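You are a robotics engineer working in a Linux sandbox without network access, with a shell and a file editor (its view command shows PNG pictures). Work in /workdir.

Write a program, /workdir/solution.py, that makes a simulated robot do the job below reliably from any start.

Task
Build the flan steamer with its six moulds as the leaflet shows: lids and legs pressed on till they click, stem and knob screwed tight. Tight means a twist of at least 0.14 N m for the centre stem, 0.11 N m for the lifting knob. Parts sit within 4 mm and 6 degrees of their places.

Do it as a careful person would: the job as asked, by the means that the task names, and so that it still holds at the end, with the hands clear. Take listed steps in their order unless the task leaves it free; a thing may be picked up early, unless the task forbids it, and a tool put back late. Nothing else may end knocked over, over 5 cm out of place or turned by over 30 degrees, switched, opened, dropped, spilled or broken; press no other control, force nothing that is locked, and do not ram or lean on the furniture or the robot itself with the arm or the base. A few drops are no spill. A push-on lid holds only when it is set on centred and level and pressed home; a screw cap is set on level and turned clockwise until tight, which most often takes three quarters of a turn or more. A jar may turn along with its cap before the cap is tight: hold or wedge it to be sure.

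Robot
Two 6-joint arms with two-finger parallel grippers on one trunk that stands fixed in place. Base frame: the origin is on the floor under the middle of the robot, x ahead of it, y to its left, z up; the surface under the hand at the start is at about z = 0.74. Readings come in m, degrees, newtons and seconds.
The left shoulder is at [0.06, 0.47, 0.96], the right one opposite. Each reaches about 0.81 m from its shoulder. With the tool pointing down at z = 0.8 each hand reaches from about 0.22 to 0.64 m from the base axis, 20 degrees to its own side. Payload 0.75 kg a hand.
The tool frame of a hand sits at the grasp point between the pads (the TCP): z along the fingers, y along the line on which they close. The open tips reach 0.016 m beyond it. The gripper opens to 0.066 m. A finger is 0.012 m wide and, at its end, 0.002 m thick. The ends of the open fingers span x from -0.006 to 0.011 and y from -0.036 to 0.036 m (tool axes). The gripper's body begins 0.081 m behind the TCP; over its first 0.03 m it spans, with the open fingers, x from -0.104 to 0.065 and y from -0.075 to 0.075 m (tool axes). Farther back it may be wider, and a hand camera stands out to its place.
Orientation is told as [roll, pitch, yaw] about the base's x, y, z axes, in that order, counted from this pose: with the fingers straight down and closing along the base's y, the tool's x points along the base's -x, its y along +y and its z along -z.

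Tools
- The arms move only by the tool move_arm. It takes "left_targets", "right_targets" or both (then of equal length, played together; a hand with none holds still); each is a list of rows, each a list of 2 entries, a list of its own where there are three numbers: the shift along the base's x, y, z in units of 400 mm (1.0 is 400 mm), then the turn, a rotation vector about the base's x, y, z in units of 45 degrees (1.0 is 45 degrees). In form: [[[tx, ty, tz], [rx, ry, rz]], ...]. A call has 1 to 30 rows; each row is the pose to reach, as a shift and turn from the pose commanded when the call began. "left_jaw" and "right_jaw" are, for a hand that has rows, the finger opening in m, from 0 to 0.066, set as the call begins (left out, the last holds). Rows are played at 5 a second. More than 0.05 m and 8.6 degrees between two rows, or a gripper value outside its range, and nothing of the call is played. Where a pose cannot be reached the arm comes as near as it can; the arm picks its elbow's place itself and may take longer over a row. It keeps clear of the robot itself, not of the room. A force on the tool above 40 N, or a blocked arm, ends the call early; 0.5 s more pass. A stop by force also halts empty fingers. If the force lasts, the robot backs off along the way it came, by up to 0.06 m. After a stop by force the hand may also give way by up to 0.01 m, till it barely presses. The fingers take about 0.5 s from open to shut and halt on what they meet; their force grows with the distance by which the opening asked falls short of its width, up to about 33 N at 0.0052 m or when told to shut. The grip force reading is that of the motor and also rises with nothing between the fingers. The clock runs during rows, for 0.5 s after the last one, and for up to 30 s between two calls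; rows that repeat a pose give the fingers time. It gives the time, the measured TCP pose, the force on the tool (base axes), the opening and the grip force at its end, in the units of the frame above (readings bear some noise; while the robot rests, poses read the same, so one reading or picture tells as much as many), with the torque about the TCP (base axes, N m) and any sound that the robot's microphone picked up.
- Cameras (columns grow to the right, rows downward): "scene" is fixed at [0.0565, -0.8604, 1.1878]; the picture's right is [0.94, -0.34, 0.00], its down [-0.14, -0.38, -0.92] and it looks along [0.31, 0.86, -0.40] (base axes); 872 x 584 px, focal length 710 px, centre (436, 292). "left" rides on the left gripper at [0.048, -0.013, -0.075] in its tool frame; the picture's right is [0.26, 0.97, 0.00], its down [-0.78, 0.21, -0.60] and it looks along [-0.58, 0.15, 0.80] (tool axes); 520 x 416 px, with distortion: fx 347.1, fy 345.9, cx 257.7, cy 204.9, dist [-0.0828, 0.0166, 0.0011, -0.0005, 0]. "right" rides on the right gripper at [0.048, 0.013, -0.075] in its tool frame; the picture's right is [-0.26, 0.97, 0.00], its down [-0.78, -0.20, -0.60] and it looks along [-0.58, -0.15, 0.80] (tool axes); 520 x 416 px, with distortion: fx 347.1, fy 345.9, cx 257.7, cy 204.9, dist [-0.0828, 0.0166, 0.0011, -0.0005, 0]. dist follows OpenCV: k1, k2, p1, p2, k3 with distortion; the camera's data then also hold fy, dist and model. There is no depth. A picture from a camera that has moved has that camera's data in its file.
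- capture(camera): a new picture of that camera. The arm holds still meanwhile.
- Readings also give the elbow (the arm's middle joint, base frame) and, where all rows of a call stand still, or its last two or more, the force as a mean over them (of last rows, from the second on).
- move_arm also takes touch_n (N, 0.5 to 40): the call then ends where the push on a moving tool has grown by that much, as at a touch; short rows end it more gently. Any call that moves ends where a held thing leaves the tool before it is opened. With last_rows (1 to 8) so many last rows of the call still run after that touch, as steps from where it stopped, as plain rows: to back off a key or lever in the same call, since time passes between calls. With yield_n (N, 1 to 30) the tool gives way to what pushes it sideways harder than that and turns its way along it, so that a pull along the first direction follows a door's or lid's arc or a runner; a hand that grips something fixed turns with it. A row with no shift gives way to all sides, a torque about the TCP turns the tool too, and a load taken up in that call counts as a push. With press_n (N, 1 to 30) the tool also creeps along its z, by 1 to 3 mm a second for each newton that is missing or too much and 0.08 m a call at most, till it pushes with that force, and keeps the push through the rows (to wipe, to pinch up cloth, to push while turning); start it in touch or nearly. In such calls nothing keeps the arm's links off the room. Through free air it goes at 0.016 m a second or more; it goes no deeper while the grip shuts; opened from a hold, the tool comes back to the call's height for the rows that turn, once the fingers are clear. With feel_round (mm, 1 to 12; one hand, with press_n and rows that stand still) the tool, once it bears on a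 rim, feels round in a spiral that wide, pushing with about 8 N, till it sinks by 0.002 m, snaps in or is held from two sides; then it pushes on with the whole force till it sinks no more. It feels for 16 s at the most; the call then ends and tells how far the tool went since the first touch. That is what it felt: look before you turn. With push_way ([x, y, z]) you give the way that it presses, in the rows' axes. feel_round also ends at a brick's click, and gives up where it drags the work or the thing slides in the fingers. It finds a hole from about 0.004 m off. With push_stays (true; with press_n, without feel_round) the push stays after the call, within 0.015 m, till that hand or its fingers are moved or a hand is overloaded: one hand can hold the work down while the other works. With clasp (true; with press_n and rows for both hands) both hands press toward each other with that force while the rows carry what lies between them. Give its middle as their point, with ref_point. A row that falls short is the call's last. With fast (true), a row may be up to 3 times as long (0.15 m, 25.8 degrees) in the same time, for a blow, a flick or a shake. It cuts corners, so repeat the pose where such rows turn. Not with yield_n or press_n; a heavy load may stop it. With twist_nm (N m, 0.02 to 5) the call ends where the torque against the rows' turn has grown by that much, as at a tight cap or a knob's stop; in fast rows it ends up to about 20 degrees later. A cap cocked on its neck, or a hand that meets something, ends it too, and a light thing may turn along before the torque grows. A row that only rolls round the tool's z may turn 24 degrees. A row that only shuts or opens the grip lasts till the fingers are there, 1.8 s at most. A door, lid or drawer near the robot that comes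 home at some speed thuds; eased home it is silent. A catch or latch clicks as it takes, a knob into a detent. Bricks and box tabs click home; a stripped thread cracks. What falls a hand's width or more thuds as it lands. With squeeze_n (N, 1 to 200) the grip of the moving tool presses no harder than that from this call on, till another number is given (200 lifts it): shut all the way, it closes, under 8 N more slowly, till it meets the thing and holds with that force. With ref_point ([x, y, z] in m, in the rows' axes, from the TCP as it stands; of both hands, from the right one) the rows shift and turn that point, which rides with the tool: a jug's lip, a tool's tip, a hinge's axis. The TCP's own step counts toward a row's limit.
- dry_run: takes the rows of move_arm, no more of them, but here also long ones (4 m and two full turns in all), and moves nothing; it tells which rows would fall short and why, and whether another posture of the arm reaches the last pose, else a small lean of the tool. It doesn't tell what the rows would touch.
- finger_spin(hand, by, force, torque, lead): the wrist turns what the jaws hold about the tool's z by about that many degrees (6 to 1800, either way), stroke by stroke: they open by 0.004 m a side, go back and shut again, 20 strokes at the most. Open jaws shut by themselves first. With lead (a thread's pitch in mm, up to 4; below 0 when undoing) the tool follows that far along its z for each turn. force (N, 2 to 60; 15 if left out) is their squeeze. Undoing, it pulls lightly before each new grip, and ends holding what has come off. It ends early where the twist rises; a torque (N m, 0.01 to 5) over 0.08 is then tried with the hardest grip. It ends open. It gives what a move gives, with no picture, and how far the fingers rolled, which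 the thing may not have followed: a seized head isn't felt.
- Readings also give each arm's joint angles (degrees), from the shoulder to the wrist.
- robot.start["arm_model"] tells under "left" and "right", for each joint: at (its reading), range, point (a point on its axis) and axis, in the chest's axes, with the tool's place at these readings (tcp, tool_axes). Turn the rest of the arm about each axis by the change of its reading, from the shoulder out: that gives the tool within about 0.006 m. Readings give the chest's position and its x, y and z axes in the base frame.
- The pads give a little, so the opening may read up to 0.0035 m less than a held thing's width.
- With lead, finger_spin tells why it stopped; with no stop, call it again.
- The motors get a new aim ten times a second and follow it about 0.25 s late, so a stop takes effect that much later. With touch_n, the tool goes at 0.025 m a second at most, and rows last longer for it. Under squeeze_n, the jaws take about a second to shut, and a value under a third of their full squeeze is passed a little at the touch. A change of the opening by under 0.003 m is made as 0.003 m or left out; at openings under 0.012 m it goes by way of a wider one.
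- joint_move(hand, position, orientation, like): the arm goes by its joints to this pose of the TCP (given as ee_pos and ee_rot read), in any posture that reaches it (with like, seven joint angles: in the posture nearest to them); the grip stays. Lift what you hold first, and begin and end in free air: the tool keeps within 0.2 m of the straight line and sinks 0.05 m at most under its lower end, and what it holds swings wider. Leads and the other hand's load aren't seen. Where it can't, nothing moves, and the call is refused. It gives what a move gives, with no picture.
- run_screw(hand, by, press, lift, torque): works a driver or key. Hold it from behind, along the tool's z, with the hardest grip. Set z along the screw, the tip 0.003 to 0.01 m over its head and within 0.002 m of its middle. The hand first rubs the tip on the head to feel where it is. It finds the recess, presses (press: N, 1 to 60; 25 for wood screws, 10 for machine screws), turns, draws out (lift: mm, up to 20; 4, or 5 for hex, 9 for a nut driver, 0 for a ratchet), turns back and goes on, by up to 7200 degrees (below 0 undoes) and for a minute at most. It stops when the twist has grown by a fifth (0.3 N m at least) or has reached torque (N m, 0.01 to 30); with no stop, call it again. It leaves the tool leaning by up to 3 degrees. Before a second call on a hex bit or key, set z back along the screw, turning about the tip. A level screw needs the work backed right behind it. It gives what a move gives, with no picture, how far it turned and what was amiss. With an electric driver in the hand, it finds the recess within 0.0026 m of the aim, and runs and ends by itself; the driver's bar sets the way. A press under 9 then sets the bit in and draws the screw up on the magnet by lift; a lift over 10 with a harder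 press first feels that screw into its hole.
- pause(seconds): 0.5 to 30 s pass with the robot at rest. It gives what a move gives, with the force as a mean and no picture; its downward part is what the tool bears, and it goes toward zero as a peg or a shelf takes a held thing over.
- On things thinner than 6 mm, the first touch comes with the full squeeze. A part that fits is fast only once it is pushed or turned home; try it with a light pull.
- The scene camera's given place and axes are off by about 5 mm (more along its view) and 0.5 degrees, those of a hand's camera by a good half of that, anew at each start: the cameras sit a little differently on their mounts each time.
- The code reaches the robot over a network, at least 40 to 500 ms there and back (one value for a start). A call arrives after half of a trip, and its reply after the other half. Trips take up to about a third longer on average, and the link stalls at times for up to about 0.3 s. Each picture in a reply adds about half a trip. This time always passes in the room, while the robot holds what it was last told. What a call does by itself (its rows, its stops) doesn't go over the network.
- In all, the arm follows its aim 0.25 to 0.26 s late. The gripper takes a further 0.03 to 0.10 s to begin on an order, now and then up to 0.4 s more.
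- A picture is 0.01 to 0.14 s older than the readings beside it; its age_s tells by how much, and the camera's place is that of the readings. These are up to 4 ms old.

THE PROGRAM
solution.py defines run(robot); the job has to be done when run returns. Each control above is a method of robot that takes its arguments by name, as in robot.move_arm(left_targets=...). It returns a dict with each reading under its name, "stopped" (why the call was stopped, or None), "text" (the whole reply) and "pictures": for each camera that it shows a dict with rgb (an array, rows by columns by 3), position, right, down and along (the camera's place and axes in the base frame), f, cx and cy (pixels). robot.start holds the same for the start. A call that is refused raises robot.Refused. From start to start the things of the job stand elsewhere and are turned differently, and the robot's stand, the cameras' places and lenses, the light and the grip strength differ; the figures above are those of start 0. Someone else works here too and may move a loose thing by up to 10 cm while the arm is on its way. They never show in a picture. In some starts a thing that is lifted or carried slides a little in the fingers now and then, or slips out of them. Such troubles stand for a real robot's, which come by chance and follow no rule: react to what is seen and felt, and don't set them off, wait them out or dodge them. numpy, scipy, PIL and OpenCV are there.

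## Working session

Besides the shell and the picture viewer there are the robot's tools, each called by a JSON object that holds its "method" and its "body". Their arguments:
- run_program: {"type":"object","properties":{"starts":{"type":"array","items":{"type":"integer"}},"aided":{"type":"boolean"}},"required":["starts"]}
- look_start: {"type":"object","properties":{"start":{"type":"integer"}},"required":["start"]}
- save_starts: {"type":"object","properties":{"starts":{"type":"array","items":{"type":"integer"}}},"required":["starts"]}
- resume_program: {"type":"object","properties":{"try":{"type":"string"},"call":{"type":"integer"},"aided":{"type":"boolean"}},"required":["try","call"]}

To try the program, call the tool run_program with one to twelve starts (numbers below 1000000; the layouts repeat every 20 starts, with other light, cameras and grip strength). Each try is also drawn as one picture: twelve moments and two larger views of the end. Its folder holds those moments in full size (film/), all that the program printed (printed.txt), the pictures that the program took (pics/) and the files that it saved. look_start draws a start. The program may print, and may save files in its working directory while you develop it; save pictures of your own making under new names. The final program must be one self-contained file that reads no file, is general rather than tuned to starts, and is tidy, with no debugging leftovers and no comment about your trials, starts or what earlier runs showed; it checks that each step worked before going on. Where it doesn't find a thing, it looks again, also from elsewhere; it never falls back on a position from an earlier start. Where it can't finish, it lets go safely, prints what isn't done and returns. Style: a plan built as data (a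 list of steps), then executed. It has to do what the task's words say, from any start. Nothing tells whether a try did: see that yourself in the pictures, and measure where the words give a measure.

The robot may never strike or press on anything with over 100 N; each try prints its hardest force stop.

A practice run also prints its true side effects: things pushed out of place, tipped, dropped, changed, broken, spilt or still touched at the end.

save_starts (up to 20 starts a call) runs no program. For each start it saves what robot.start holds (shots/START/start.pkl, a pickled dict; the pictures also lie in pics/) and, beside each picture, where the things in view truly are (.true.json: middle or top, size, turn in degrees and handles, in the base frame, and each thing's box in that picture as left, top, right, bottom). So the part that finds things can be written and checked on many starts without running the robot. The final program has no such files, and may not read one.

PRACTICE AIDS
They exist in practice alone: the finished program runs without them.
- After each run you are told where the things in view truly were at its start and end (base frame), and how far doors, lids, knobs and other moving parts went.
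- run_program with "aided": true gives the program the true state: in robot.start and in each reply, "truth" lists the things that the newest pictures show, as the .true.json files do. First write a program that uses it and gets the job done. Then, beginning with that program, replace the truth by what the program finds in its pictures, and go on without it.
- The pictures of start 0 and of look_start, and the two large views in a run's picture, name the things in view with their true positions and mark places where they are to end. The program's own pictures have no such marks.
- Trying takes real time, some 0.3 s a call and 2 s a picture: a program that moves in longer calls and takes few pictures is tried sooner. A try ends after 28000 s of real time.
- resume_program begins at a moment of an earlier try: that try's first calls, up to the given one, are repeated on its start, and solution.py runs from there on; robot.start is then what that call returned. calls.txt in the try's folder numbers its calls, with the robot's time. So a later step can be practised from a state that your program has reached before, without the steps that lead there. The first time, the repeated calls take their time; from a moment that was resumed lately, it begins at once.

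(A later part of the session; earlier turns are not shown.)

```bash
cd /workdir && cat src/35_finding.py src/40_arm.py
```

```text
# ---------------------------------------------------------------- finding parts on the table

GRID = 2 * MM
CELL = 20
MAP = np.stack(np.meshgrid(0.16 + GRID * np.arange(19 * CELL), -0.72 + GRID * np.arange(36 * CELL), [TRAY_Z - MM],
                           indexing="ij"), -1)[:, :, 0]
SEAT = Shape([(0, 0, [(0, 7, 0), (26, 7, 0.4), (26.1, 17, 1), (24, 17, 0), (23, 16, 0.4), (23, 10.6, 0.7), (0, 10.6, 0)])])


def evidence(view, shape, area, rest=np.eye(4)):
    """For each place of the map within area: how much of the shape's outline there lies on edges,
    and how much of it is in view. rest is how the shape lies on that place."""
    camera = view.camera.pose()
    eye = camera[:3, 3]
    result = np.zeros((2, *MAP.shape[:2]), np.float32)
    for i, j in itertools.product(range(0, MAP.shape[0], CELL), range(0, MAP.shape[1], CELL)):
        cell = np.s_[i:i + CELL, j:j + CELL]
        middle = MAP[cell].mean((0, 1))
        scale = view.focal[0] / norm(middle - eye)
        if not area[cell].any() or scale < 550 or (middle - eye) @ camera[:3, 2] < 0.6 * norm(middle - eye):
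            continue
        pose = shifted(rest, middle)
        local_eye = apply(inverse(pose), eye)
        points, tangents, weights = shape.edges(local_eye, max(4 / scale, 3 * MM))
        seen = ~shape.hides(points, local_eye)
        points = apply(pose, points[seen])
        uv, normals = view.project_edges(points, tangents[seen] @ pose[:3, :3].T, camera)
        weights = balanced(weights[seen], normals)
        slopes = (view.project(points + MM * np.eye(3)[:2, None], camera) - uv) / MM
        uv = (uv + np.tensordot((MAP[cell] - middle)[..., :2], slopes, 1)).astype(np.float32)
        blur = np.clip(round(1.5 * scale * GRID) / 2, 1.5, 3.0)
        result[(0, *cell)] = view.agreement(uv, normals, blur) @ weights
        result[(1, *cell)] = sample(view.clear, uv) @ weights
    return result


def score_map(views, shape, area, rest=np.eye(4)):
    """How well the views together show the shape at each place: about 0.6 where it is, 0.2 elsewhere."""
    matched = seen = 0
    for view in views:
        maps = evidence(view.recalled(), shape, area, rest)
        matched, seen = matched + cv2.dilate(maps[0], np.ones((3, 3), np.uint8)), seen + maps[1]
    return area * matched / (seen + 0.3)


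def shine(views, shape, pose):
    """The share of a lying rod's length at which the views show something paler than on both sides of it."""
    axis = apply(pose, np.outer(np.linspace(0.05, 0.85, 20) * shape.height, UP))
    aside = np.cross(pose[:3, 2], UP) * (shape.radius + 8 * MM)
    paler = []
    for view in views:
        uv = view.recalled().project(np.array([axis, axis + aside, axis - aside]))
        middle, *sides = sample(cv2.dilate(view.rgb.min(2), np.ones((5, 5), np.uint8)), uv)
        paler += list((middle > 1.15 * np.maximum(*sides))[sample(view.clear, uv).min(0) > 0.99])
    return sum(paler) / (len(paler) + 5)


def spider_map(seats):
    """From the score of single seats, the best score of three round each place, and their turn."""
    seats = cv2.dilate(seats, np.ones((3, 3), np.uint8))
    best, turns = np.zeros((2, *seats.shape))
    for turn in np.arange(-60, 60, 3) * DEG:
        scores = sum(np.roll(seats, -np.round((rot_z(turn) @ seat)[:2] * MM / GRID).astype(int), (0, 1)) for seat in SEATS) / 3
        best, turns = np.maximum(scores, best), np.where(scores > best, turn, turns)
    return best, turns


def peaks(scores, count, apart):
    """The map's best places, as (score, index), no two of them nearer than apart."""
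    scores, found = cv2.GaussianBlur(scores.astype(np.float32), (0, 0), 0.8), []
    for _ in range(count):
        index = np.unravel_index(scores.argmax(), scores.shape)
        found.append((scores[index], index))
        scores[norm(MAP - MAP[index]) < apart] = 0
    return found


def table_picture(views):
    """The table's colours from above, one pixel for each place of the map."""
    layers = []
    for view in views:
        camera = view.recalled().camera.pose()
        uv, rays = view.project(MAP), MAP - camera[:3, 3]
        seen = (sample(view.clear, uv) > 0.99) & (rays @ camera[:3, 2] > 0.6 * norm(rays))
        layers.append(np.where(seen[..., None], sample(cv2.blur(view.rgb, (3, 3)), uv), np.int16(256)))
    layers = np.sort(layers, 0)
    middle = (layers < 256).sum(0, keepdims=True) // 2
    return np.take_along_axis(layers, middle, 0)[0] % 256.0


def patches(mask, least_area):
    """Outlines of the mask's large patches, as (column, row) points, largest first."""
    mask = cv2.morphologyEx(mask.astype(np.uint8), cv2.MORPH_OPEN, np.ones((5, 5), np.uint8))
    found = sorted(cv2.findContours(mask, cv2.RETR_EXTERNAL, cv2.CHAIN_APPROX_NONE)[0], key=cv2.contourArea, reverse=True)
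    return [points[:, 0] for points in found if cv2.contourArea(points) * GRID ** 2 > least_area]


def rectangle(points):
    """The corners of the rectangle whose sides run along most of a ragged outline."""
    middle, found = (points.min(0) + points.max(0)) / 2, []
    for turn in np.arange(-45, 45) * DEG:
        axes = rot_z(turn)[:2, :2]
        offsets = np.round((points - middle) @ axes).astype(int).T
        votes = [np.convolve(np.bincount(u[u > 0.6 * u.max()]), (1, 2, 2, 2, 1))[2:] for u in (*offsets, *-offsets)]
        a, b, c, d = (side.argmax() for side in votes)
        found.append((sum(side.max() for side in votes), middle + np.array([(a, b), (a, -d), (-c, -d), (-c, b)]) @ axes.T))
    return max(found, key=lambda entry: entry[0])[1].astype(np.float32)


def depth_inside(outlines):
    """For each place of the map, how far inside the outlines it is; below zero outside."""
    mask = np.zeros(MAP.shape[:2], np.uint8)
    for corners in outlines:
        cv2.fillConvexPoly(mask, corners.round().astype(np.int32), 1)
    return GRID * (cv2.distanceTransform(mask, cv2.DIST_L2, 5) - cv2.distanceTransform(1 - mask, cv2.DIST_L2, 5))


def on_map(layer, points):
    return sample(layer, ((points - MAP[0, 0]) / GRID)[..., 1::-1])


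# ---------------------------------------------------------------- the arms

OPEN = 0.066
HEAVY = 1.4  # load on the shoulder, in kg m, that it lifts with ease
STIFFNESS = np.array([2.4, 5.0, 5.0, 2.4, 2.4, 1.0]) / DEG
LEAD = DEG * np.array([[-0.13, -0.45, -0.35, -0.12, -0.22, -0.18], [0.13, 0.42, 0.2, 0.12, 0.2, 0.18]])
LEAD_PER_LOAD = DEG * np.array([[0, -2.28, -0.88, 0, 0, 0], [0, -0.77, -0.33, 0, 0, 0]])


class Trouble(Exception):
    """A step did not go as planned."""


class DeadEnd(Exception):
    """Trying again would not help."""


def read_pose(reply, hand):
    turn = Rotation.from_euler("xyz", reply[hand + "_ee_rot"], degrees=True).as_matrix()
    return frame(reply[hand + "_ee_pos"], turn @ FINGERS_DOWN)


def line(a, b, step, angle=7.5 * DEG):
    """Poses on the straight way from a to b, b included."""
    turn = rot_log(b[:3, :3] @ a[:3, :3].T)
    n = max(1, int(np.ceil(max(norm(b[:3, 3] - a[:3, 3]) / step, norm(turn) / angle))))
    return [frame(a[:3, 3] + k / n * (b - a)[:3, 3], rot_exp(k / n * turn) @ a[:3, :3]) for k in range(1, n + 1)]


class Arm:
    """Moves one hand to true poses, leading each joint by its friction and sag."""

    def __init__(self, robot, belief, hand):
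        start = robot.start
        self.robot, self.belief, self.hand = robot, belief, hand
        self.shoulder = np.array(start["arm_model"][hand]["point"][1]) + start["chest position"]
        self.tool = Tool(belief, self.shoulder)
        self.camera = Node(belief, self.tool, np.eye(4), spread(2.5, 3.0, 0.25, 0.25))
        self.aim = read_pose(start, hand)
        self.lead_trim = np.zeros((2, 6))
        self.load = None
        self.clicks = 0
        self.note(start)

    def note(self, reply):
        self.reading = reading = read_pose(reply, self.hand)
        self.posture = list(reply[self.hand + "_joint angles"])
        self.width = reply[self.hand + "_grip_width"]
        self.push = reply[self.hand + "_force"][2]
        self.twist = -reading[:3, 2] @ reply[self.hand + "_moment"]
        self.tool.read(reading)

    def ask(self, control, **arguments):
        """Calls the robot, and counts the clicks that it heard meanwhile."""
        try:
            reply = getattr(self.robot, control)(**arguments)
        except self.robot.Refused as refusal:
            raise Trouble(f"{control} was refused: {refusal}") from None
        self.clicks += any(row.startswith("heard") and ("snap" in row or "click" in row)
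                           for row in reply["text"].splitlines())
        return reply

    def pose(self):
        return self.tool.pose()

    def pads(self):
        return self.pose() @ frame((PAD_MIDDLE, 0, 8 * MM))

    def distance(self, point):
        return norm((point - self.shoulder)[..., :2])

    def has_dropped(self):
        return self.load is not None and self.width < 0.5 * HOLDS[self.load.kind].width * MM

    def burden(self, q, part):
        """The load on the joints with a part in the hand."""
        return self.tool.load(q, HOLDS[part.kind].weight if part else 0)

    def lead(self, q):
        """How far the aim must be from each joint for it to move down (row 0) or up (row 1)."""
        return self.lead_trim + LEAD + LEAD_PER_LOAD * self.burden(q, self.load)

    def joint_aim(self):
        return joints_for(self.shoulder, self.aim)

    def aim_to_push(self, force, over=None):
        """The joint aim that pushes down with about this force, along the plumb line through a reading."""
        over = self.reading if over is None else over
        q = joints_for(self.shoulder, shifted(over, (self.reading - over)[2, 3] * UP))
        pose, axes, points = forward(self.shoulder, q)
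        bend = force * (axes * cross(pose[:3, 3] - points, -UP)).sum(1) / STIFFNESS
        low, high = self.lead(q)
        return q + np.clip((low + high) / 2 + 3 * bend, low, high) + bend

    def take_aim(self):
        """Gives the arm an absolute aim where it is, so that the aim is known again."""
        pose = forward(self.shoulder, self.aim_to_push(0))[0]
        angles = Rotation.from_matrix(pose[:3, :3] @ FINGERS_DOWN).as_euler("xyz", degrees=True)
        self.aim = forward(self.shoulder, self.tool.q)[0]
        with contextlib.suppress(Trouble):
            self.note(self.ask("joint_move", hand=self.hand, position=pose[:3, 3].tolist(),
                               orientation=angles.tolist(), like=self.posture))
            self.aim = pose

    def send(self, poses, **options):
        """Plays commanded poses as rows. Gives False if the robot stopped early."""
        for first in range(0, len(poses), 30):
            batch = poses[first:first + 30]
            options[self.hand + "_targets"] = [[((p - self.aim)[:3, 3] / 0.4).tolist(),
                                                (rot_log(p[:3, :3] @ self.aim[:3, :3].T) / (45 * DEG)).tolist()]
                                               for p in batch]
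            reply = self.ask("move_arm", **options)
            self.note(reply)
            self.aim = batch[-1]
            if reply["stopped"] or "out of reach" in reply["text"]:
                self.take_aim()
                return False
        return True

    def play(self, aims, **options):
        poses = [self.aim]
        for aim in aims:
            poses += line(poses[-1], forward(self.shoulder, aim)[0], 0.048, 8.3 * DEG)
        return self.send(poses[1:], **options)

    def bear_down(self, force, rows=3, over=None):
        return self.play(np.linspace(self.joint_aim(), self.aim_to_push(force, over), rows + 1)[1:])

    def roll(self, by, step, rest=0, **options):
        """Turns the last joint alone."""
        poses = [self.aim @ frame(rotation=rot_z(a)) for a in np.linspace(0, by, 1 + int(np.ceil(abs(by) / step)))[1:]]
        return self.send(poses + poses[-1:] * rest, **options)

    def set_jaw(self, opening, rows=2):
        self.play([self.aim_to_push(0)] * rows, **{self.hand + "_jaw": float(min(opening, OPEN))})

    def follow(self, poses, rest=1, free=True, **options):
        """Takes the tool through true poses, one a row. In free air it learns from where it comes to rest."""
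        path = [self.tool.q]
        for q in map(self.tool.reading_for, poses):
            # Under a heavy load the shoulder jams if its aim runs far ahead.
            climb = np.interp(self.burden(path[-1], self.load)[1], (1.2, 1.32, HEAVY, 1.5), (7, 2, 0.7, 0.3)) * DEG
            path += list(np.linspace(path[-1], q, 2 + int(max(0, path[-1][1] - q[1]) / climb))[1:])
        aims, at, bias, way = [], self.tool.q, self.joint_aim() - self.tool.q, np.zeros(6)
        for q in path[1:]:
            low, high = self.lead(q)
            moving = np.abs(q - at) > 0.025 * DEG
            way = np.where(moving, np.sign(q - at), way)
            lead = np.select([way > 0, way < 0], [high, low], np.clip(bias, 0.75 * low + 0.25 * high, 0.25 * low + 0.75 * high))
            if not aims and np.abs(lead - bias).max() > 0.3 * DEG:
                aims.append(at + bias + 0.8 * (lead - bias))
            at = np.where(moving, q, at)
            aims.append(at + lead)
        done = self.play(aims + aims[-1:] * rest, **options)
        if self.has_dropped() or not done:
            raise Trouble("a part slipped out" if self.has_dropped() else "a move was stopped")
        if free:
            miss = np.clip(path[-1] - self.tool.q, -0.25 * DEG, 0.25 * DEG)
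            self.lead_trim = 0.75 * self.lead_trim + 0.35 * miss * [way < 0, way > 0]

    def go(self, pose, step=0.02, **options):
        """A straight move of the tool."""
        self.follow(line(self.pose(), pose, step), **options)

    def sink(self, poses, point):
        """A short way down. Where the forearm is about level, the shoulder's friction would spoil it:
        then the shoulder stays still, and the tool tilts a little about a point of it instead."""
        axis, angles = rot_z(bearing(poses[0][:3, 3] - self.shoulder))[:, 1], np.linspace(-1.5, 1.5, 11) * DEG

        def tilted(pose, angle):
            pivot = frame(apply(pose, point))
            return pivot @ frame(rotation=rot_exp(angle * axis)) @ inverse(pivot) @ pose

        def sparing(pose):
            shoulders = [self.tool.reading_for(tilted(pose, angle))[1] for angle in angles]
            return tilted(pose, np.interp(self.tool.q[1], shoulders, angles))

        self.follow(map(sparing, poses) if self.tool.q[1:3].sum() < 97 * DEG else poses, rest=2, free=False)

    def settle(self, pose, point, within, free=True):
        """Moves to a pose again and again till a point of the tool is this near to its place."""
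        for _ in range(6):
            miss = apply(self.pose(), point) - apply(pose, point)
            if norm(miss[:2]) < within and abs(miss[2]) < 1.5 * MM:
                return
            self.go(pose, 0.01, free=free)

    def finger_corners(self):
        spans = np.array([[[0, self.width / 2, 0]], [[0, -self.width / 2, 0]]])
        return (FINGERS + spans) * (1, SIDE[self.hand], 1)

    def picture(self):
        return self.ask("capture", camera=self.hand)["pictures"][self.hand]

    def look(self):
        """A new view from the hand's camera, without the fingers."""
        view = View(self.picture(), self.camera, self.width).recalled()
        for corners in self.finger_corners():
            outer = corners[0] + 0.6 * (corners[0] - corners[1])
            for piece in (np.vstack([corners[:4], outer, corners[-2:]]), corners[3:]):
                hull = cv2.convexHull(view.project(piece, self.camera.relative()).round().astype(np.int32))
                cv2.fillConvexPoly(view.clear, hull, 0)
                cv2.polylines(view.clear, [hull], True, 0, 9)
        return view

    def find_camera(self):
        """Learns where the camera sits from the outline of the open fingers; tells if they were seen."""
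        picture = self.picture()
        self.camera.local = inverse(self.reading) @ picture_pose(picture)
        points, tangents = [], []
        for corners in self.finger_corners():
            for a, b, n in zip(corners, corners[1:], (30, 6, 40)):
                points.append(a + np.linspace(0.1, 0.9, n)[:, None] * (b - a))
                tangents.append(np.tile((b - a) / norm(b - a), (n, 1)))
        lines = np.vstack(points), np.vstack(tangents), np.ones(152)
        return fit_outlines(View(picture, self.camera, self.width), lambda: {self.tool: lines}, 0.8, 40) > 0.8
```

```bash
cd /workdir && cat src/50_room.py src/60_planning.py
```

```text
# ---------------------------------------------------------------- the room

COUNTS = {"base": 1, "shelf": 1, "lid": 6, "mould": 6, "stem": 1, "knob": 1, "leg": 3}


def around(point, radius):
    return norm((MAP - point)[..., :2]) < radius


def lying(shape, yaw):
    """The pose of a rod that lies with its middle on the origin and its top toward yaw."""
    return frame(shape.radius * UP, rot_z(yaw) @ rot_y(90 * DEG)) @ frame(-shape.height / 2 * UP)


class Room:
    """What has been found: the parts, the trays and the leaflet."""

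    def __init__(self, belief):
        self.belief = belief
        self.lost = [Part(belief, kind, np.eye(4), np.zeros(6)) for kind, n in COUNTS.items() for _ in range(n)]
        self.base = self.lost[0]
        self.parts = []
        self.pins = []  # where the rods stood on their tray
        self.last_seen = {}
        self.in_tray = self.in_table = -np.ones(MAP.shape[:2], np.float32)
        self.leaflet = frame((0.6, 0, TABLE_Z)), 0.3

    def steamer(self):
        """The base, then all that has been put on it."""
        return [self.base] + [part for part in self.parts if part.rides_on(self.base) and part is not self.base]

    def loose(self, kind):
        return [part for part in self.parts if part.kind == kind and part.parent is None]

    def forget(self, part):
        self.last_seen[part.kind] = part.place()
        part.put(None, part.pose(), np.zeros(6))
        self.parts.remove(part)
        self.lost.insert(0, part)

    def read_table(self, views):
        """Finds the blue trays, the table between them, and the foot of the white leaflet."""
        red, _, blue = cv2.split(table_picture(views) + 1)
        blueness = (blue - red) / (blue + red)
        low, high = np.percentile(blueness[(MAP[..., 0] < 0.6) & (red > 40)], (30, 93))
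        trays = [rectangle(points) for points in patches(blueness > 0.3 * low + 0.7 * high, 0.025)[:2]]
        if len(trays) < 2:
            raise Trouble("the two trays were not found")
        self.in_tray = depth_inside(trays)
        self.in_table = depth_inside([cv2.convexHull(np.vstack(trays))])
        table = MAP[self.in_table > 0]
        wood = np.median(blueness[(self.in_table > 0) & (self.in_tray < 0)])
        behind = (self.in_table < 0) & (MAP[..., 0] > table[:, 0].mean())
        self.leaflet = frame((table[:, 0].max() + 0.06, table[:, 1].mean(), TABLE_Z)), 0.3
        for points in patches(behind & (blueness > wood / 2) & (red > 70), 0.01)[:1]:
            ends = MAP[tuple(cv2.approxPolyDP(cv2.convexHull(points), 5, True)[:, 0, ::-1].T)]
            left, right = max(zip(ends, np.roll(ends, 1, 0)), key=lambda pair: pair[0][1] - pair[1][1])
            self.leaflet = frame((left + right) / 2, rot_z(bearing(left - right) - np.pi / 2)), norm(left - right) / 2

    def floor(self, point):
        """The height of what a thing stands on there, and how sure that is in mm."""
        depth = on_map(self.in_tray, point)
        return (TRAY_Z if depth > 0 else TABLE_Z), (0.3 if abs(depth) > 0.012 else 2.0)

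    def columns(self, without=None):
        """The parts as upright columns: x, y, top, radius."""
        found = [np.zeros((0, 4))]
        for part in self.parts:
            if part is not without:
                pose, radii = part.pose(), part.shape.discs[:, 3]
                tops = apply(pose, part.shape.discs[:, :3]) + np.outer(radii * np.sin(tilt(pose)), UP)
                found.append(np.c_[tops, radii])
        return np.vstack(found)

    def gaps(self, without=None):
        """For each place of the map, how far it is to the nearest part."""
        free = np.ones(MAP.shape[:2], np.uint8)
        for x, y, _, radius in (self.columns(without) - (*MAP[0, 0], 0)) / GRID:
            cv2.circle(free, (round(y), round(x)), round(radius), 0, -1)
        return GRID * cv2.distanceTransform(free, cv2.DIST_L2, 5)

    def flat(self):
        """For each place of the map, how far it is to a tray's rim or pin."""
        return np.min([np.abs(self.in_tray)] + [norm((MAP - pin)[..., :2]) for pin in self.pins], 0)

    def free_for(self, part, margin):
        """The places of the map where a part would stand level and this clear of other things."""
        return (self.gaps(part) > part.shape.radius + margin) & (self.flat() > part.shape.radius + 0.012)

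    def best_spot(self, allowed, cost):
        """The pose on the table or a tray at the allowed place of least cost."""
        if not allowed.any():
            raise Trouble("there is no free place on the table")
        point = MAP[allowed][cost[allowed].argmin()]
        return frame((*point[:2], self.floor(point)[0]))

    def candidates(self, kind, views, area, count):
        if kind in ("base", "shelf"):
            wider = cv2.dilate(area.astype(np.uint8), np.ones((55, 55), np.uint8)) > 0
            scores, turns = spider_map(score_map(views, SEAT, wider))
        else:
            scores, turns = score_map(views, SHAPES[kind], area), np.zeros(area.shape)
        return [frame((*MAP[index][:2], self.floor(MAP[index])[0]), rot_z(turns[index] + more * DEG))
                for score, index in peaks(scores * area, count, 0.015) if score > 0.1
                for more in ((0, 15, 30) if kind == "knob" else (0,))]

    def fallen_candidates(self, kind, views, area, count):
        """Likely poses of a rod that leans or lies. A tray's rim has the outline of a lying rod, but is not pale."""
        rests = [frame(7 * MM * UP, rot_z(yaw) @ rot_y(angle)) for angle in np.arange(9, 85, 9.3) * DEG
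                 for yaw in np.linspace(0, 2 * np.pi, int(40 * np.sin(angle)), endpoint=False)]
        rests += [frame(SHAPES[kind].radius * UP, rot_z(yaw * DEG) @ rot_y(90 * DEG)) for yaw in range(0, 360, 6)]
        found = [(score, shifted(rest, (*MAP[index][:2], self.floor(MAP[index])[0])))
                 for rest in rests for score, index in peaks(score_map(views, SHAPES[kind], area, rest), 1, 0)]
        found.sort(key=lambda entry: -entry[0])
        return [pose for _, pose in found[:40] if tilt(pose) < 60 * DEG or shine(views, SHAPES[kind], pose) > 0.55][:count]

    def try_at(self, part, pose, views, across=20, tries=80):
        """Fits the part near a pose to the views; gives how well they bear it out."""
        part.put(None, pose, np.zeros(6))
        along, tip = (self.floor(pose[:3, 3])[1], 0.1) if tilt(pose) < DEG else (1, 1) if part.lies() else (3, 4)
        part.loosen(part.doubt(across, along, tip, 5))
        shares = [fit(view.recalled(), [part], self.parts, 0.5, tries) for view in views]
        shares = [share for share in shares if share is not None]
        return sum(shares) / (len(shares) + 0.15)

    def calibrate(self, views):
        """Finds the base between the trays in the view that shows it best, and learns from the other
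        views of it how far the arms are from their readings."""
        between = (self.in_tray < -0.02) & (self.in_table > -0.04)
        known, trials = self.belief.snapshot(), []
        for view in views:
            for pose in self.candidates("base", [view], between, 2):
                share = self.try_at(self.base, pose, [view])
                trials.append((share * (on_map(self.in_tray, self.base.place()) < 0), pose, view))
                self.belief.restore(known)
            if any(share > 0.8 for share, _, _ in trials):
                break
        for _, pose, first in sorted(trials, key=lambda trial: -trial[0])[:4]:
            self.try_at(self.base, pose, [first])
            matched = [first]
            for view in views * 2:
                if view not in matched and (fit(view.recalled(), [self.base], need=0.6, tries=60) or 0) >= 0.6:
                    matched.append(view)
            if all(sum(view.camera is other.camera for view in matched) >= 2 for other in views):
                self.parts.append(self.lost.pop(0))
                return
            self.belief.restore(known)
        raise Trouble("the base was not found")

    def locate(self, kind, views, area, fallen=False):
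        """Looks in the views for the lost parts of a kind. Gives the likeliest places that it turned down."""
        lost = [part for part in self.lost if part.kind == kind]
        room = min(SHAPES[kind].radius, 0.03) - 5 * MM
        candidates, across, tries, least = (self.fallen_candidates, 5, 100, 0.42) if fallen else (self.candidates, 3, 12, 0.52)
        poses = candidates(kind, views, area & (self.gaps() > room), 2 * len(lost) + 4) if lost else []
        tried = [(1.0, pose) for pose in poses]
        for need in (0.68, least):
            waiting, tried = sorted(tried, key=lambda entry: -entry[0]), []
            for share, pose in waiting:
                if not lost or on_map(self.gaps(), pose[:3, 3]) < room:
                    continue
                known = self.belief.snapshot()
                share = self.try_at(lost[0], pose, views, across, tries) if share > need else share
                if share > need and on_map(self.gaps(), lost[0].place()) > room:
                    self.lost.remove(lost[0])
                    self.parts.append(lost.pop(0))
                else:
                    self.belief.restore(known)
                    tried.append((share, pose))
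        return [pose[:3, 3] for _, pose in tried[:3]]


# ---------------------------------------------------------------- grips and ways

class Hold(NamedTuple):
    """How a kind of part is held and put in its place. Lengths are in mm."""
    height: float  # middle of the pads' contact on the part's axis
    depth: float  # how far the fingertips reach past it
    lowest: float  # the fingertips stay above this height of the part
    width: float  # opening when it is held
    opening: float  # opening to take it and to let it go
    entries: tuple = (0,)  # heights over its place at which it must find its way in
    rest: float = 0  # height over its place at which it lies before it is pressed or screwed
    stir: float = 1  # radius of the circles in which it feels for its way in
    grip_turns: int = 24  # turns in which it can be taken
    place_turns: int = 24  # turns in which it fits its place
    easy_lean: float = 15  # lean of the hand, in degrees, that does it little harm
    press: float = 37  # the most that it is pushed with to make it click, in N as read
    weight: float = 0.06  # as the joints feel it, in kg


HOLDS = {
    "base": Hold(21, 5.5, 15.5, 5, 22, place_turns=3, easy_lean=25, weight=0.6),
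    "mould": Hold(38, 12, 10, 51, 66, (6.5,), stir=0, easy_lean=30, weight=0.12),
    "lid": Hold(16.5, 4.5, 12, 16, 34, (6,), 1.5, stir=2.5, weight=0.02),
    "leg": Hold(60, 10, 40, 12.5, 28, (9,), 1.3, press=18),
    "pin": Hold(74.5, 3.5, 69, 4.5, 28),
    "shelf": Hold(16, 8, 7.5, 21.6, 36, (9,), place_turns=3, weight=0.6),
    "stem": Hold(124, 12, 100, 22.8, 40, (90.5, 12.5), 3.4, easy_lean=10, weight=0.13),
    "knob": Hold(19, 7, 9, 38.5, 54, (11,), 6, stir=2.5, grip_turns=8),
}
TURNS = np.arange(24) * 15 * DEG
LEANS = (0, 4, 8, 12, 16, 20, 25, 30, 36, 42, 48, 54, 60)
STAND_EDGE = (0.165, 0.845)  # x and z of the upper front edge of the robot's own stand
HOVER = 0.045
LEAST_BEND = 33 * DEG


def grip_pose(hold, turn, lean, off_axis=PAD_MIDDLE):
    """The tool's pose in the frame of the part that it holds."""
    axes = tool_axes(turn, lean)
    height = max(hold.height, hold.lowest + hold.depth * np.cos(lean) + 6 * abs(np.sin(lean)))
    return frame(height * MM * UP - axes @ (off_axis, 0, TIP - hold.depth * MM), axes)


def grip_leans(part, place):
    """The leans of the hand against a part's axis that are worth trying, each with its cost.
    A rod is stood up only with the camera toward its top, from where the whole of it can be seen."""
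    if not part.lies():
        easy = HOLDS[part.kind].easy_lean
        return [(sign * a * DEG, factor * (a / easy) ** 2) for a in LEANS for sign, factor in ((1, 1), (-1, 1.5))]
    if tilt(place) < DEG:
        return [(-a * DEG, ((a - 60) / 30) ** 2) for a in (60, 54, 66, 48, 75)]
    return [(sign * a * DEG, ((a - 90) / 45) ** 2) for a in (90, 75, 105, 60, 120) for sign in (-1, 1)]


def hand_points(opening):
    """Points on the fingers, the gripper's body and the camera, in the tool frame."""
    points = [(48 + x, y, -62) for x in (-12, 12) for y in (-25, -10, 10, 25)]
    for z in (17, 11, 4, -4, -14, -24, -35, -47, -60, -72):
        back, front, thick = (np.interp(-z, (-17, 16, 35, 60), sizes)
                              for sizes in ((-2.5, -13, -20, -22), (10, 16, 23, 26), (3, 15, 32, 42)))
        points += [(x, side * (opening / MM / 2 + y), z) for x in np.linspace(back, front, 3)
                   for y in np.linspace(0, thick, 3) for side in (1, -1)]
    points += [(x, y, z) for i, x in enumerate(np.linspace(-104, 65, 12)) for j, y in enumerate(np.linspace(-75, 75, 11))
               for z in ((-81, -111, -160) if i in (0, 11) or j in (0, 10) else (-81,))]
    return MM * np.array(points)


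def part_points(part):
    """Points on a held part, in the tool frame."""
    ring = np.array([rot_z(a)[:, 0] for a in TURNS[::3]])
    discs = part.shape.discs
    return apply(part.relative(), (discs[:, None, :3] + discs[:, None, 3:] * ring).reshape(-1, 3))


def column_gap(points, columns, most):
    """The least distance from the points to the columns, up to most."""
    reach = columns[:, 3:] + most
    columns = columns[(columns[:, :3] + reach > points.min(0)).all(1) & (columns[:, :2] - reach < points.max(0)[:2]).all(1)]
    points = points[points[:, 2] < columns[:, 2].max(initial=0) + most]
    beside = np.hypot(points[:, :1] - columns[:, 0], points[:, 1:2] - columns[:, 1]) - columns[:, 3]
    above = points[:, 2:] - columns[:, 2]
    return np.where((beside > 0) & (above > 0), np.hypot(beside, above), np.maximum(beside, above)).min(initial=most)


class Planner:
    """Judges poses and ways of one arm, as the room is now, leaving one part out of account.
    A lenient one accepts a straighter arm and narrower gaps."""

    def __init__(self, room, arm, without=None, lenient=False):
        self.arm = arm
        self.least_bend, self.least_gap = (LEAST_BEND - 9 * DEG, 0.5 * MM) if lenient else (LEAST_BEND, 3 * MM)
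        self.most_stoop = 69.5 if lenient else 68
        self.leaflet, self.leaflet_half = inverse(room.leaflet[0]), room.leaflet[1] + 0.01
        rims = MAP[::3, ::3][np.abs(room.in_tray[::3, ::3]) < 3.5 * MM]
        self.columns = np.vstack([room.columns(without), np.c_[rims[:, :2], np.tile((0.752, 0.004), (len(rims), 1))],
                                  *((*pin[:2], 0.755, 0.003) for pin in room.pins), (*arm.shoulder[:2], 1.0, 0.08)])

    def clearance(self, pose, points, most=0.03):
        _, _, joints = forward(self.arm.shoulder, joints_for(self.arm.shoulder, pose))
        forearm = np.linspace(joints[2], joints[3], 8)[3:] - 0.045 * UP
        points = np.vstack([apply(pose, points), forearm])
        ahead, aside, up = apply(self.leaflet, points).T
        to_leaflet = np.max([0.42 * up - 0.91 * ahead, np.abs(aside) - self.leaflet_half, up - 0.28], 0).min()
        to_stand = (points[:, ::2] - STAND_EDGE).max(1).min()
        return min(column_gap(points, self.columns, most), to_leaflet, to_stand, points[:, 2].min() - TRAY_Z + 5 * MM)

    def strain(self, pose):
        """How awkward a pose is for the arm; infinite if it cannot work there."""
        q = self.arm.tool.reading_for(pose) / DEG
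        if not (q[1] < self.most_stoop and self.least_bend / DEG < q[2] < 155
                and abs(q[3]) < 75 and 10 < q[4] < 118 and abs(q[5]) < 160):
            return np.inf
        return 0.15 * (q[5] / 90) ** 2 + 0.3 * (q[3] / 45) ** 2 + (max(0, 45 - q[2]) / 14) ** 2

    def cost(self, pose, points, rise):
        """Strain at the pose and above it, plus a cost for coming near to things."""
        strain = max(self.strain(pose), self.strain(shifted(pose, rise * UP)))
        gap = self.clearance(pose, points, 0.014) if strain < np.inf else 0
        return strain + 3 * (1 - gap / 0.014) ** 2 if gap > self.least_gap else np.inf

    def place_costs(self, kind, place, grip):
        """The cost of putting a part on its place in each of TURNS."""
        hold = HOLDS[kind]
        points, rise = hand_points(hold.opening * MM), (hold.entries[0] + 12) * MM
        return np.array([self.cost(place @ frame(rotation=rot_z(turn)) @ grip, points, rise) for turn in TURNS])

    def best_grip(self, part, pose, place):
        """The best grip that takes the part from a pose to a place, or None."""
        hold = HOLDS[part.kind]
        hold = hold._replace(depth=hold.width / 5) if part.lies() else hold
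        points, best = hand_points(hold.opening * MM), (np.inf, None)
        for lean, least in grip_leans(part, place):
            if least > best[0]:
                continue
            there = self.place_costs(part.kind, place, grip_pose(hold, 0, lean))
            there = least + np.tile(there.reshape(hold.place_turns, -1).min(0), hold.place_turns)
            for k in range(0, 24, 24 // hold.grip_turns):
                grip = grip_pose(hold, TURNS[k], lean)
                if there[k] < best[0] and abs((pose @ grip)[2, 1]) < 0.14:
                    best = min(best, (there[k] + self.cost(pose @ grip, points, HOVER), grip), key=lambda entry: entry[0])
        return best[1]

    def best_turn(self, place):
        """The turn on its place that suits the held part best."""
        part = self.arm.load
        every = 24 // HOLDS[part.kind].place_turns
        costs = self.place_costs(part.kind, place, inverse(part.relative()))[::every]
        if costs.min() == np.inf:
            raise Trouble(f"the {part.kind} cannot be put there as it is held")
        return frame(rotation=rot_z(TURNS[::every][costs.argmin()]))

    def within_reach(self, pose):
        """The pose with the fingers swung outward as far as the arm needs to get there."""
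        axis = -rot_z(bearing(pose[:3, 3] - self.arm.shoulder))[:, 1]
        for lean in np.arange(0, 60, 2) * DEG:
            leaned = frame(pose[:3, 3], rot_exp(axis * lean) @ pose[:3, :3])
            if self.arm.tool.reading_for(leaned)[2] > LEAST_BEND - 2 * DEG:
                return leaned
        raise Trouble("a place is out of reach")

    def route(self, goal, opening):
        """Poses up from here, across as low as is safe, and down to the goal."""
        arm, here = self.arm, self.arm.pose()
        points = np.vstack([hand_points(opening)] + ([part_points(arm.load)] if arm.load else []))
        for level in np.arange(0.80, 1.03, 0.0125):
            ends = [self.within_reach(shifted(pose, max(0, level - apply(pose, points)[:, 2].min()) * UP))
                    for pose in (here, goal)]
            a, b = (joints_for(arm.shoulder, end) for end in ends)
            rows = 2 + int(max(np.abs(b - a).max() / (7 * DEG), norm((ends[1] - ends[0])[:3, 3]) / 0.03))
            across = [forward(arm.shoulder, q)[0] for q in np.linspace(a, b, rows)]
            if all(self.clearance(pose, points) > 0.018 for pose in across):
                return line(here, ends[0], 0.03) + across + line(ends[1], goal, 0.025)
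        raise Trouble("there is no free way")

    def viewpoints(self, point, distance):
        """Free poses from which the hand's camera sees a point, from different sides, best first."""
        arm, points, found = self.arm, hand_points(OPEN), []
        camera = arm.camera.local
        for turn, lean in itertools.product(TURNS, (-15 * DEG, 0, 20 * DEG)):
            axes = tool_axes(turn, lean)
            pose = frame(point - axes @ (camera[:3, 3] + distance * camera[:3, 2]), axes)
            if self.strain(pose) < np.inf and pose[2, 3] > 0.83 and self.clearance(pose, points) > 0.02:
                found.append((self.strain(pose) + lean, turn, pose))
        chosen = []
        for _, turn, pose in sorted(found, key=lambda entry: entry[0]):
            if all(abs(wrap(turn - other)) > 55 * DEG for other, _ in chosen):
                chosen.append((turn, pose))
        return [pose for _, pose in chosen]
```

```bash
cd /workdir && sed -n 1,300p src/70_job.py
```

```text
# ---------------------------------------------------------------- the work

# Poses of the left hand, mirrored for the right, that look over the table from above everything on it:
# x, y, z, yaw and lean.
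SURVEY = [(0.30, 0.15, 0.98, 30, 0), (0.42, 0.22, 0.97, 75, 0), (0.40, 0.10, 0.96, 0, 0), (0.36, 0.12, 0.98, -70, 0),
          (0.28, 0.25, 1.0, 0, -10), (0.47, 0.36, 1.0, 0, 0), (0.46, 0.32, 1.0, -125, 0), (0.28, 0.45, 1.0, 0, -10)]
REST = SURVEY[-1]
SEEN = 0.55  # share of a part's outline that must lie on edges of the picture
SLIDE = (3 * MM, 0.3 * MM, 4 * MM, 0.3 * DEG, 6 * DEG, 0)  # how far a part may move between the pads
NUDGES = MM * np.array([(0, 0, 0), (0, 0, 0), (1.8, 0, 0), (-1.8, 0, 0), (0, 1.5, 0), (0, -1.5, 0)])
TOUCH = 6  # the least push, in N as read, that is more than the joints' friction
WRIST_FRICTION = 0.06
ATTEMPTS = 12


def stirring(pose, top, bottom, radius):
    """Poses that lower the fingertips from top to bottom over a pose while the wrist swings them in circles."""
    steps = np.arange(26) if radius else np.array([0, 3, 22, 25])
    heights = np.interp(steps, (0, 3, 22, 25), (top + 1.5, top - 1.2, top - 2.7, bottom)) * MM
    swings = np.interp(steps, (0, 2, 6, 10, 18, 22), (0, 0.5, 0.5, 1, 1, 0)) * radius * MM / HAND
    wrist = frame(apply(pose, (0, 0, -HAND)))
    return [wrist @ frame(height * UP, rot_exp(swing * rot_z(step * 45 * DEG)[:, 0])) @ inverse(wrist) @ pose
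            for step, height, swing in zip(steps, heights, swings)]


def hand_pose(arm, x, y, z, yaw, lean):
    return frame((x, -SIDE[arm.hand] * y, z), tool_axes(SIDE[arm.hand] * yaw * DEG, lean * DEG))


class Slot:
    """A place for a part, on another part or on the table."""

    def __init__(self, carrier, local):
        self.carrier, self.local = carrier, local

    def pose(self):
        return self.carrier.pose() @ self.local if self.carrier else self.local

    def place(self):
        return self.pose()[:3, 3]


class Builder:
    def __init__(self, robot):
        self.belief = Belief()
        self.arms = [Arm(robot, self.belief, hand) for hand in ("right", "left")]
        self.room = Room(self.belief)
        self.in_work = None
        self.attempt = 0

    # -------- moving about

    def nearer_arm(self, point):
        return min(self.arms, key=lambda arm: arm.distance(point))

    def use(self, arm):
        """Lets this arm work, with the other one out of the way."""
        if arm is not self.arm:
            self.travel(hand_pose(self.arm, *REST))
            self.arm = arm

    def travel(self, goal, opening=None):
        """Takes the hand to a pose, and sets its opening where that is safe."""
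        arm = self.arm
        if opening is not None and opening < arm.width - 3 * MM:
            arm.set_jaw(opening, 1)
        arm.follow(Planner(self.room, arm, arm.load).route(goal, arm.width), rest=2)
        if opening is not None and opening > arm.width + 3 * MM:
            arm.set_jaw(opening, 1)

    def rise(self, by):
        arm = self.arm
        arm.go(Planner(self.room, arm).within_reach(shifted(arm.pose(), by * UP)), 0.01, free=False)

    # -------- seeing

    def sight(self, view, parts, sigmas, about=None, need=SEEN, tries=16):
        """Fits parts to a view, allowing that the first, which carries the others, has moved by sigmas.
        Gives the share of their outline that matched, or None if they are not in view."""
        known = self.belief.snapshot()
        parts[0].loosen(sigmas, about)
        share = fit(view, parts, self.room.parts, need, tries)
        if share is None or share < need:
            self.belief.restore(known)
        return share

    def sight_steamer(self, view, without=None):
        """Follows the steamer, which slides on the table when it is touched."""
        parts = [part for part in self.room.steamer() if part is not without]
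        for across, turn, tries in ((2, 1.5, 16), (7, 7, 80), (20, 25, 300)):
            share = self.sight(view, parts, spread(across, 0.3, 0.05, turn), tries=tries)
            if share is None or share >= SEEN:
                return share is not None
        return False

    def find_steamer(self):
        """Looks from high up for the steamer, which someone may have moved."""
        arm, base, parts = self.arm, self.room.base, self.room.steamer()
        was = base.relative()
        self.rise(0.08)
        for pose in Planner(self.room, arm).viewpoints(base.place() + 0.05 * UP, 0.34)[:3]:
            self.travel(pose)
            view = arm.look()
            for shift in [np.zeros(3)] + [rot_z(turn) @ (0.07, 0, 0) for turn in TURNS[::3]]:
                base.put(None, shifted(was, shift), np.zeros(6))
                if (self.sight(view, parts, spread(20, 1.5, 0.2, 25), need=0.65, tries=200) or 0) >= 0.65:
                    return
            base.put(None, was, spread(1, 1, 0.1, 1))
        raise Trouble("the steamer was not found")

    def sight_load(self, view):
        """Follows the held part, which may have slid between the pads or been twisted in them."""
        part, pads = self.arm.load, self.arm.pads()
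        known, held, hold = self.belief.snapshot(), part.local, HOLDS[part.kind]
        best = self.sight(view, [part], spread(0.1, 0.1, 0.1, 0.05), need=0.5) or 0
        guesses = [(0, SLIDE, pads, 0.5), (0, part.doubt(2.5, 4, 4, 8), None, 0.63)]
        guesses += [(sunk, SLIDE, pads, 0.55) for sunk in np.arange(8, part.shape.height / MM - hold.height + hold.depth - 8, 8)]
        for sunk, sigmas, about, least in guesses:
            if best < (0.5 if sunk else 0.57):
                fitted, need = (self.belief.snapshot(), part.local), max(least, best + 0.12)
                self.belief.restore(known)
                part.local = held @ frame(-sunk * MM * UP)
                if (share := self.sight(view, [part], sigmas, about, need, 150) or 0) >= need:
                    best = share
                else:
                    self.belief.restore(fitted[0])
                    part.local = fitted[1]

    def sight_loose(self, view, target):
        """Checks that a part and its neighbours are where they were."""
        for part in sorted(self.room.parts, key=lambda part: norm(part.place() - target.place())):
            tops = apply(part.pose(), part.shape.discs[:, :3])
            rim = (tops[:, None] + part.shape.discs[:, None, 3:] * np.vstack([np.eye(3)[:2], -np.eye(3)[:2]])).reshape(-1, 3)
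            neighbour = (not part.rides_on(self.room.base) and norm(part.place() - target.place()) < 0.16
                         and view.shows(rim).mean() > 0.8)
            if part is target or neighbour:
                need = 0.4 if part.lies() else 0.5
                share = self.sight(view, [part], part.doubt(3, 0.3, 0.05, 4), need=need, tries=24)
                if (share or 0) < need if part is target else share is not None and share < 0.33:
                    self.room.forget(part)
                    raise Trouble(f"a {part.kind} is not where it was")

    @contextlib.contextmanager
    def looking_back(self):
        """Work on earlier views sets the arms' readings back; this restores the present ones."""
        try:
            yield self.room
        finally:
            for arm in self.arms:
                arm.tool.read(arm.reading)

    def search(self, kind, spots):
        """Looks closely at one spot after the other, from several sides, till a lost part of the kind is found."""
        missing = len(self.room.lost)
        for spot in spots:
            tallest = max(part.shape.height for part in self.room.lost)
            spot = np.array([*spot[:2], TRAY_Z + 0.01 + 0.2 * tallest])
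            self.use(self.nearer_arm(spot))
            poses, views = Planner(self.room, self.arm).viewpoints(spot, 0.25 + 0.5 * tallest)[:3], []
            for pose in poses:
                self.travel(pose, OPEN)
                views.append(self.arm.look())
                with self.looking_back() as room:
                    room.locate(kind, views, around(spot, 0.15))
                    if kind in RODS and kind in room.last_seen and len(views) == max(2, len(poses)):
                        room.locate(kind, views, around(spot, 0.12), fallen=True)
                if len(self.room.lost) < missing:
                    return

    def table_spots(self, first):
        """Spots that together cover the table, nearest to a point first."""
        table = MAP[self.room.in_table > 0]
        low, high = table.min(0), table.max(0)
        return sorted((np.array([x, y, TRAY_Z]) for x in np.linspace(low[0] + 0.07, high[0], 3)
                       for y in np.linspace(low[1], high[1], 6)), key=lambda spot: norm(spot - first))

    def survey(self, step):
        """Looks over the table with both hands and finds everything on it."""
        views, higher = [], 0.012 * (self.attempt % 4) * UP
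        for arm in self.arms:
            arm.take_aim()
            for yaw in (0, 30, -30):
                arm.go(hand_pose(arm, *REST[:3], yaw, REST[4]), 0.04, rest=2)
                if arm.find_camera():
                    break
        for arm in self.arms:
            for place in SURVEY:
                arm.go(shifted(hand_pose(arm, *place), higher), 0.04, rest=2)
                views.append(arm.look())
        with self.looking_back() as room:
            if room.base in room.lost:
                room.read_table(views)
                room.calibrate(views)
            room.read_table(views)
            hints = {kind: room.locate(kind, views, room.in_table > -0.2) for kind in COUNTS}
        for part in list(room.lost):
            self.search(part.kind, hints[part.kind])
        room.pins = [part.place() for part in room.loose("leg") + room.loose("stem")]

    # -------- handling a part

    def close_on(self, hold):
        self.arm.set_jaw(0)
        if abs(self.arm.width - hold.width * MM) > 3.5 * MM:
            raise Trouble("the fingers did not close on the part")

    def take(self, part, grip):
        arm, hold = self.arm, HOLDS[part.kind]
        self.in_work = part
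        self.travel(shifted(part.pose() @ grip, HOVER * UP), hold.opening * MM)
        self.sight_loose(arm.look(), part)
        arm.go(part.pose() @ grip, 0.012, rest=2)
        if (self.sight(arm.look(), [part], part.doubt(0.7, 0.2, 0.05, 1), need=0.45) or 0) < 0.3:
            raise Trouble(f"a {part.kind} is not between the fingers")
        arm.settle(part.pose() @ grip, np.zeros(3), 1.0 * MM)
        self.close_on(hold)
        held = inverse(arm.pose()) @ part.pose()
        held[1, 3] -= apply(held, hold.height * MM * UP)[1]
        part.put(arm.tool, held, part.doubt(0.6, 0.5, 0.4, 1))
        if part.lies():
            part.loosen(SLIDE, arm.pads())
        arm.load = part
        self.slide_nearer(part)
        self.rise(0.025)

    def slide_nearer(self, part):
        """Slides a gripped part toward the arm, as far as there is room, while it is too heavy to lift out there."""
        arm, room = self.arm, self.room
        free = room.free_for(part, 5 * MM) & (room.in_table > 0.03)
        level = shifted(arm.pose(), -8 * MM * UP)
        while arm.burden(arm.tool.q, part)[1] > HEAVY and (allowed := free & around(part.place(), 0.025)).any():
            step = (room.best_spot(allowed, arm.distance(MAP))[:3, 3] - part.place()) * (1, 1, 0)
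            if arm.distance(part.place() + step) > arm.distance(part.place()) - 6 * MM:
                break
            level = shifted(level, step)
            arm.go(level, 2.5 * MM, free=False)

    def let_go(self, carrier, local, sigmas):
        arm, part = self.arm, self.arm.load
        arm.bear_down(0)
        arm.load = None
        arm.set_jaw(HOLDS[part.kind].opening * MM)
        part.put(carrier, local, sigmas)

    def turn_for(self, place):
        return Planner(self.room, self.arm, self.arm.load, lenient=True).best_turn(place)

    def set_down(self, spot):
        """Puts the held part on a free spot."""
        arm, part, turn = self.arm, self.arm.load, self.turn_for(spot)
        self.travel(shifted(spot @ turn @ inverse(part.relative()), 0.025 * UP))
        self.sight_load(arm.look())
        arm.go(shifted(spot @ turn @ inverse(part.relative()), -3 * MM * UP), 0.005, rest=2, free=False)
        self.let_go(None, frame((*part.place()[:2], spot[2, 3]), (spot @ turn)[:3, :3]), part.doubt(1, 0.3, 0.1, 1))
        self.rise(0.035)
        self.sight_loose(arm.look(), part)

    def handy_spot(self, arm, part):
        """A free spot for a part, well within an arm's reach."""
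        room, radius = self.room, part.shape.radius
        allowed = room.free_for(part, 0.025) & (room.in_table > radius) & ~around(room.base.place(), 0.13 + radius)
        return room.best_spot(allowed, np.abs(arm.distance(MAP) - 0.42) + 0.2 * norm(MAP - part.place())
                              - 2 * np.minimum(room.gaps(part) - radius, 0.06)
                              - 2 * np.minimum(room.flat(), part.shape.height / 2))

    def put_aside(self):
        """Sets the held part down on a handy spot, upright or lying as it is held."""
        part = self.arm.load
        rest = lying(part.shape, bearing(part.pose()[:, 2])) if part.lies() else np.eye(4)
        self.set_down(self.handy_spot(self.arm, part) @ rest)

    def choices(self, kind):
        """Loose parts of a kind with an arm to take them, best first: the nearer arm, then the part last handled,
        then the side that has more of them, then the nearest."""
        if not self.room.loose(kind):
            self.search(kind, self.table_spots(self.room.last_seen.get(kind, self.room.base.place())))
        parts = self.room.loose(kind)
        if not parts:
            raise DeadEnd(f"no {kind} was found")
        nearer = {part: self.nearer_arm(part.place()) for part in parts}

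        def rank(choice):
            part, arm = choice
            return (arm is not nearer[part], part is not self.in_work, -list(nearer.values()).count(arm),
                    arm.distance(part.place()))

        return sorted(itertools.product(parts, self.arms), key=rank)

    def places_for(self, part, planner, slots):
        """Where an arm may take a part, best first: the slots, else a handier spot.
        A lying rod is first stood up, or else laid down so that it can be."""
        arm = planner.arm
        if part.lies():
            spot = self.handy_spot(arm, part)
            yield Slot(None, spot)
            for turn in (50, -50, 20, -20, 80, -80, 110, -110, 0):
                laid = spot @ lying(part.shape, bearing(arm.shoulder - spot[:3, 3]) + turn * DEG)
```

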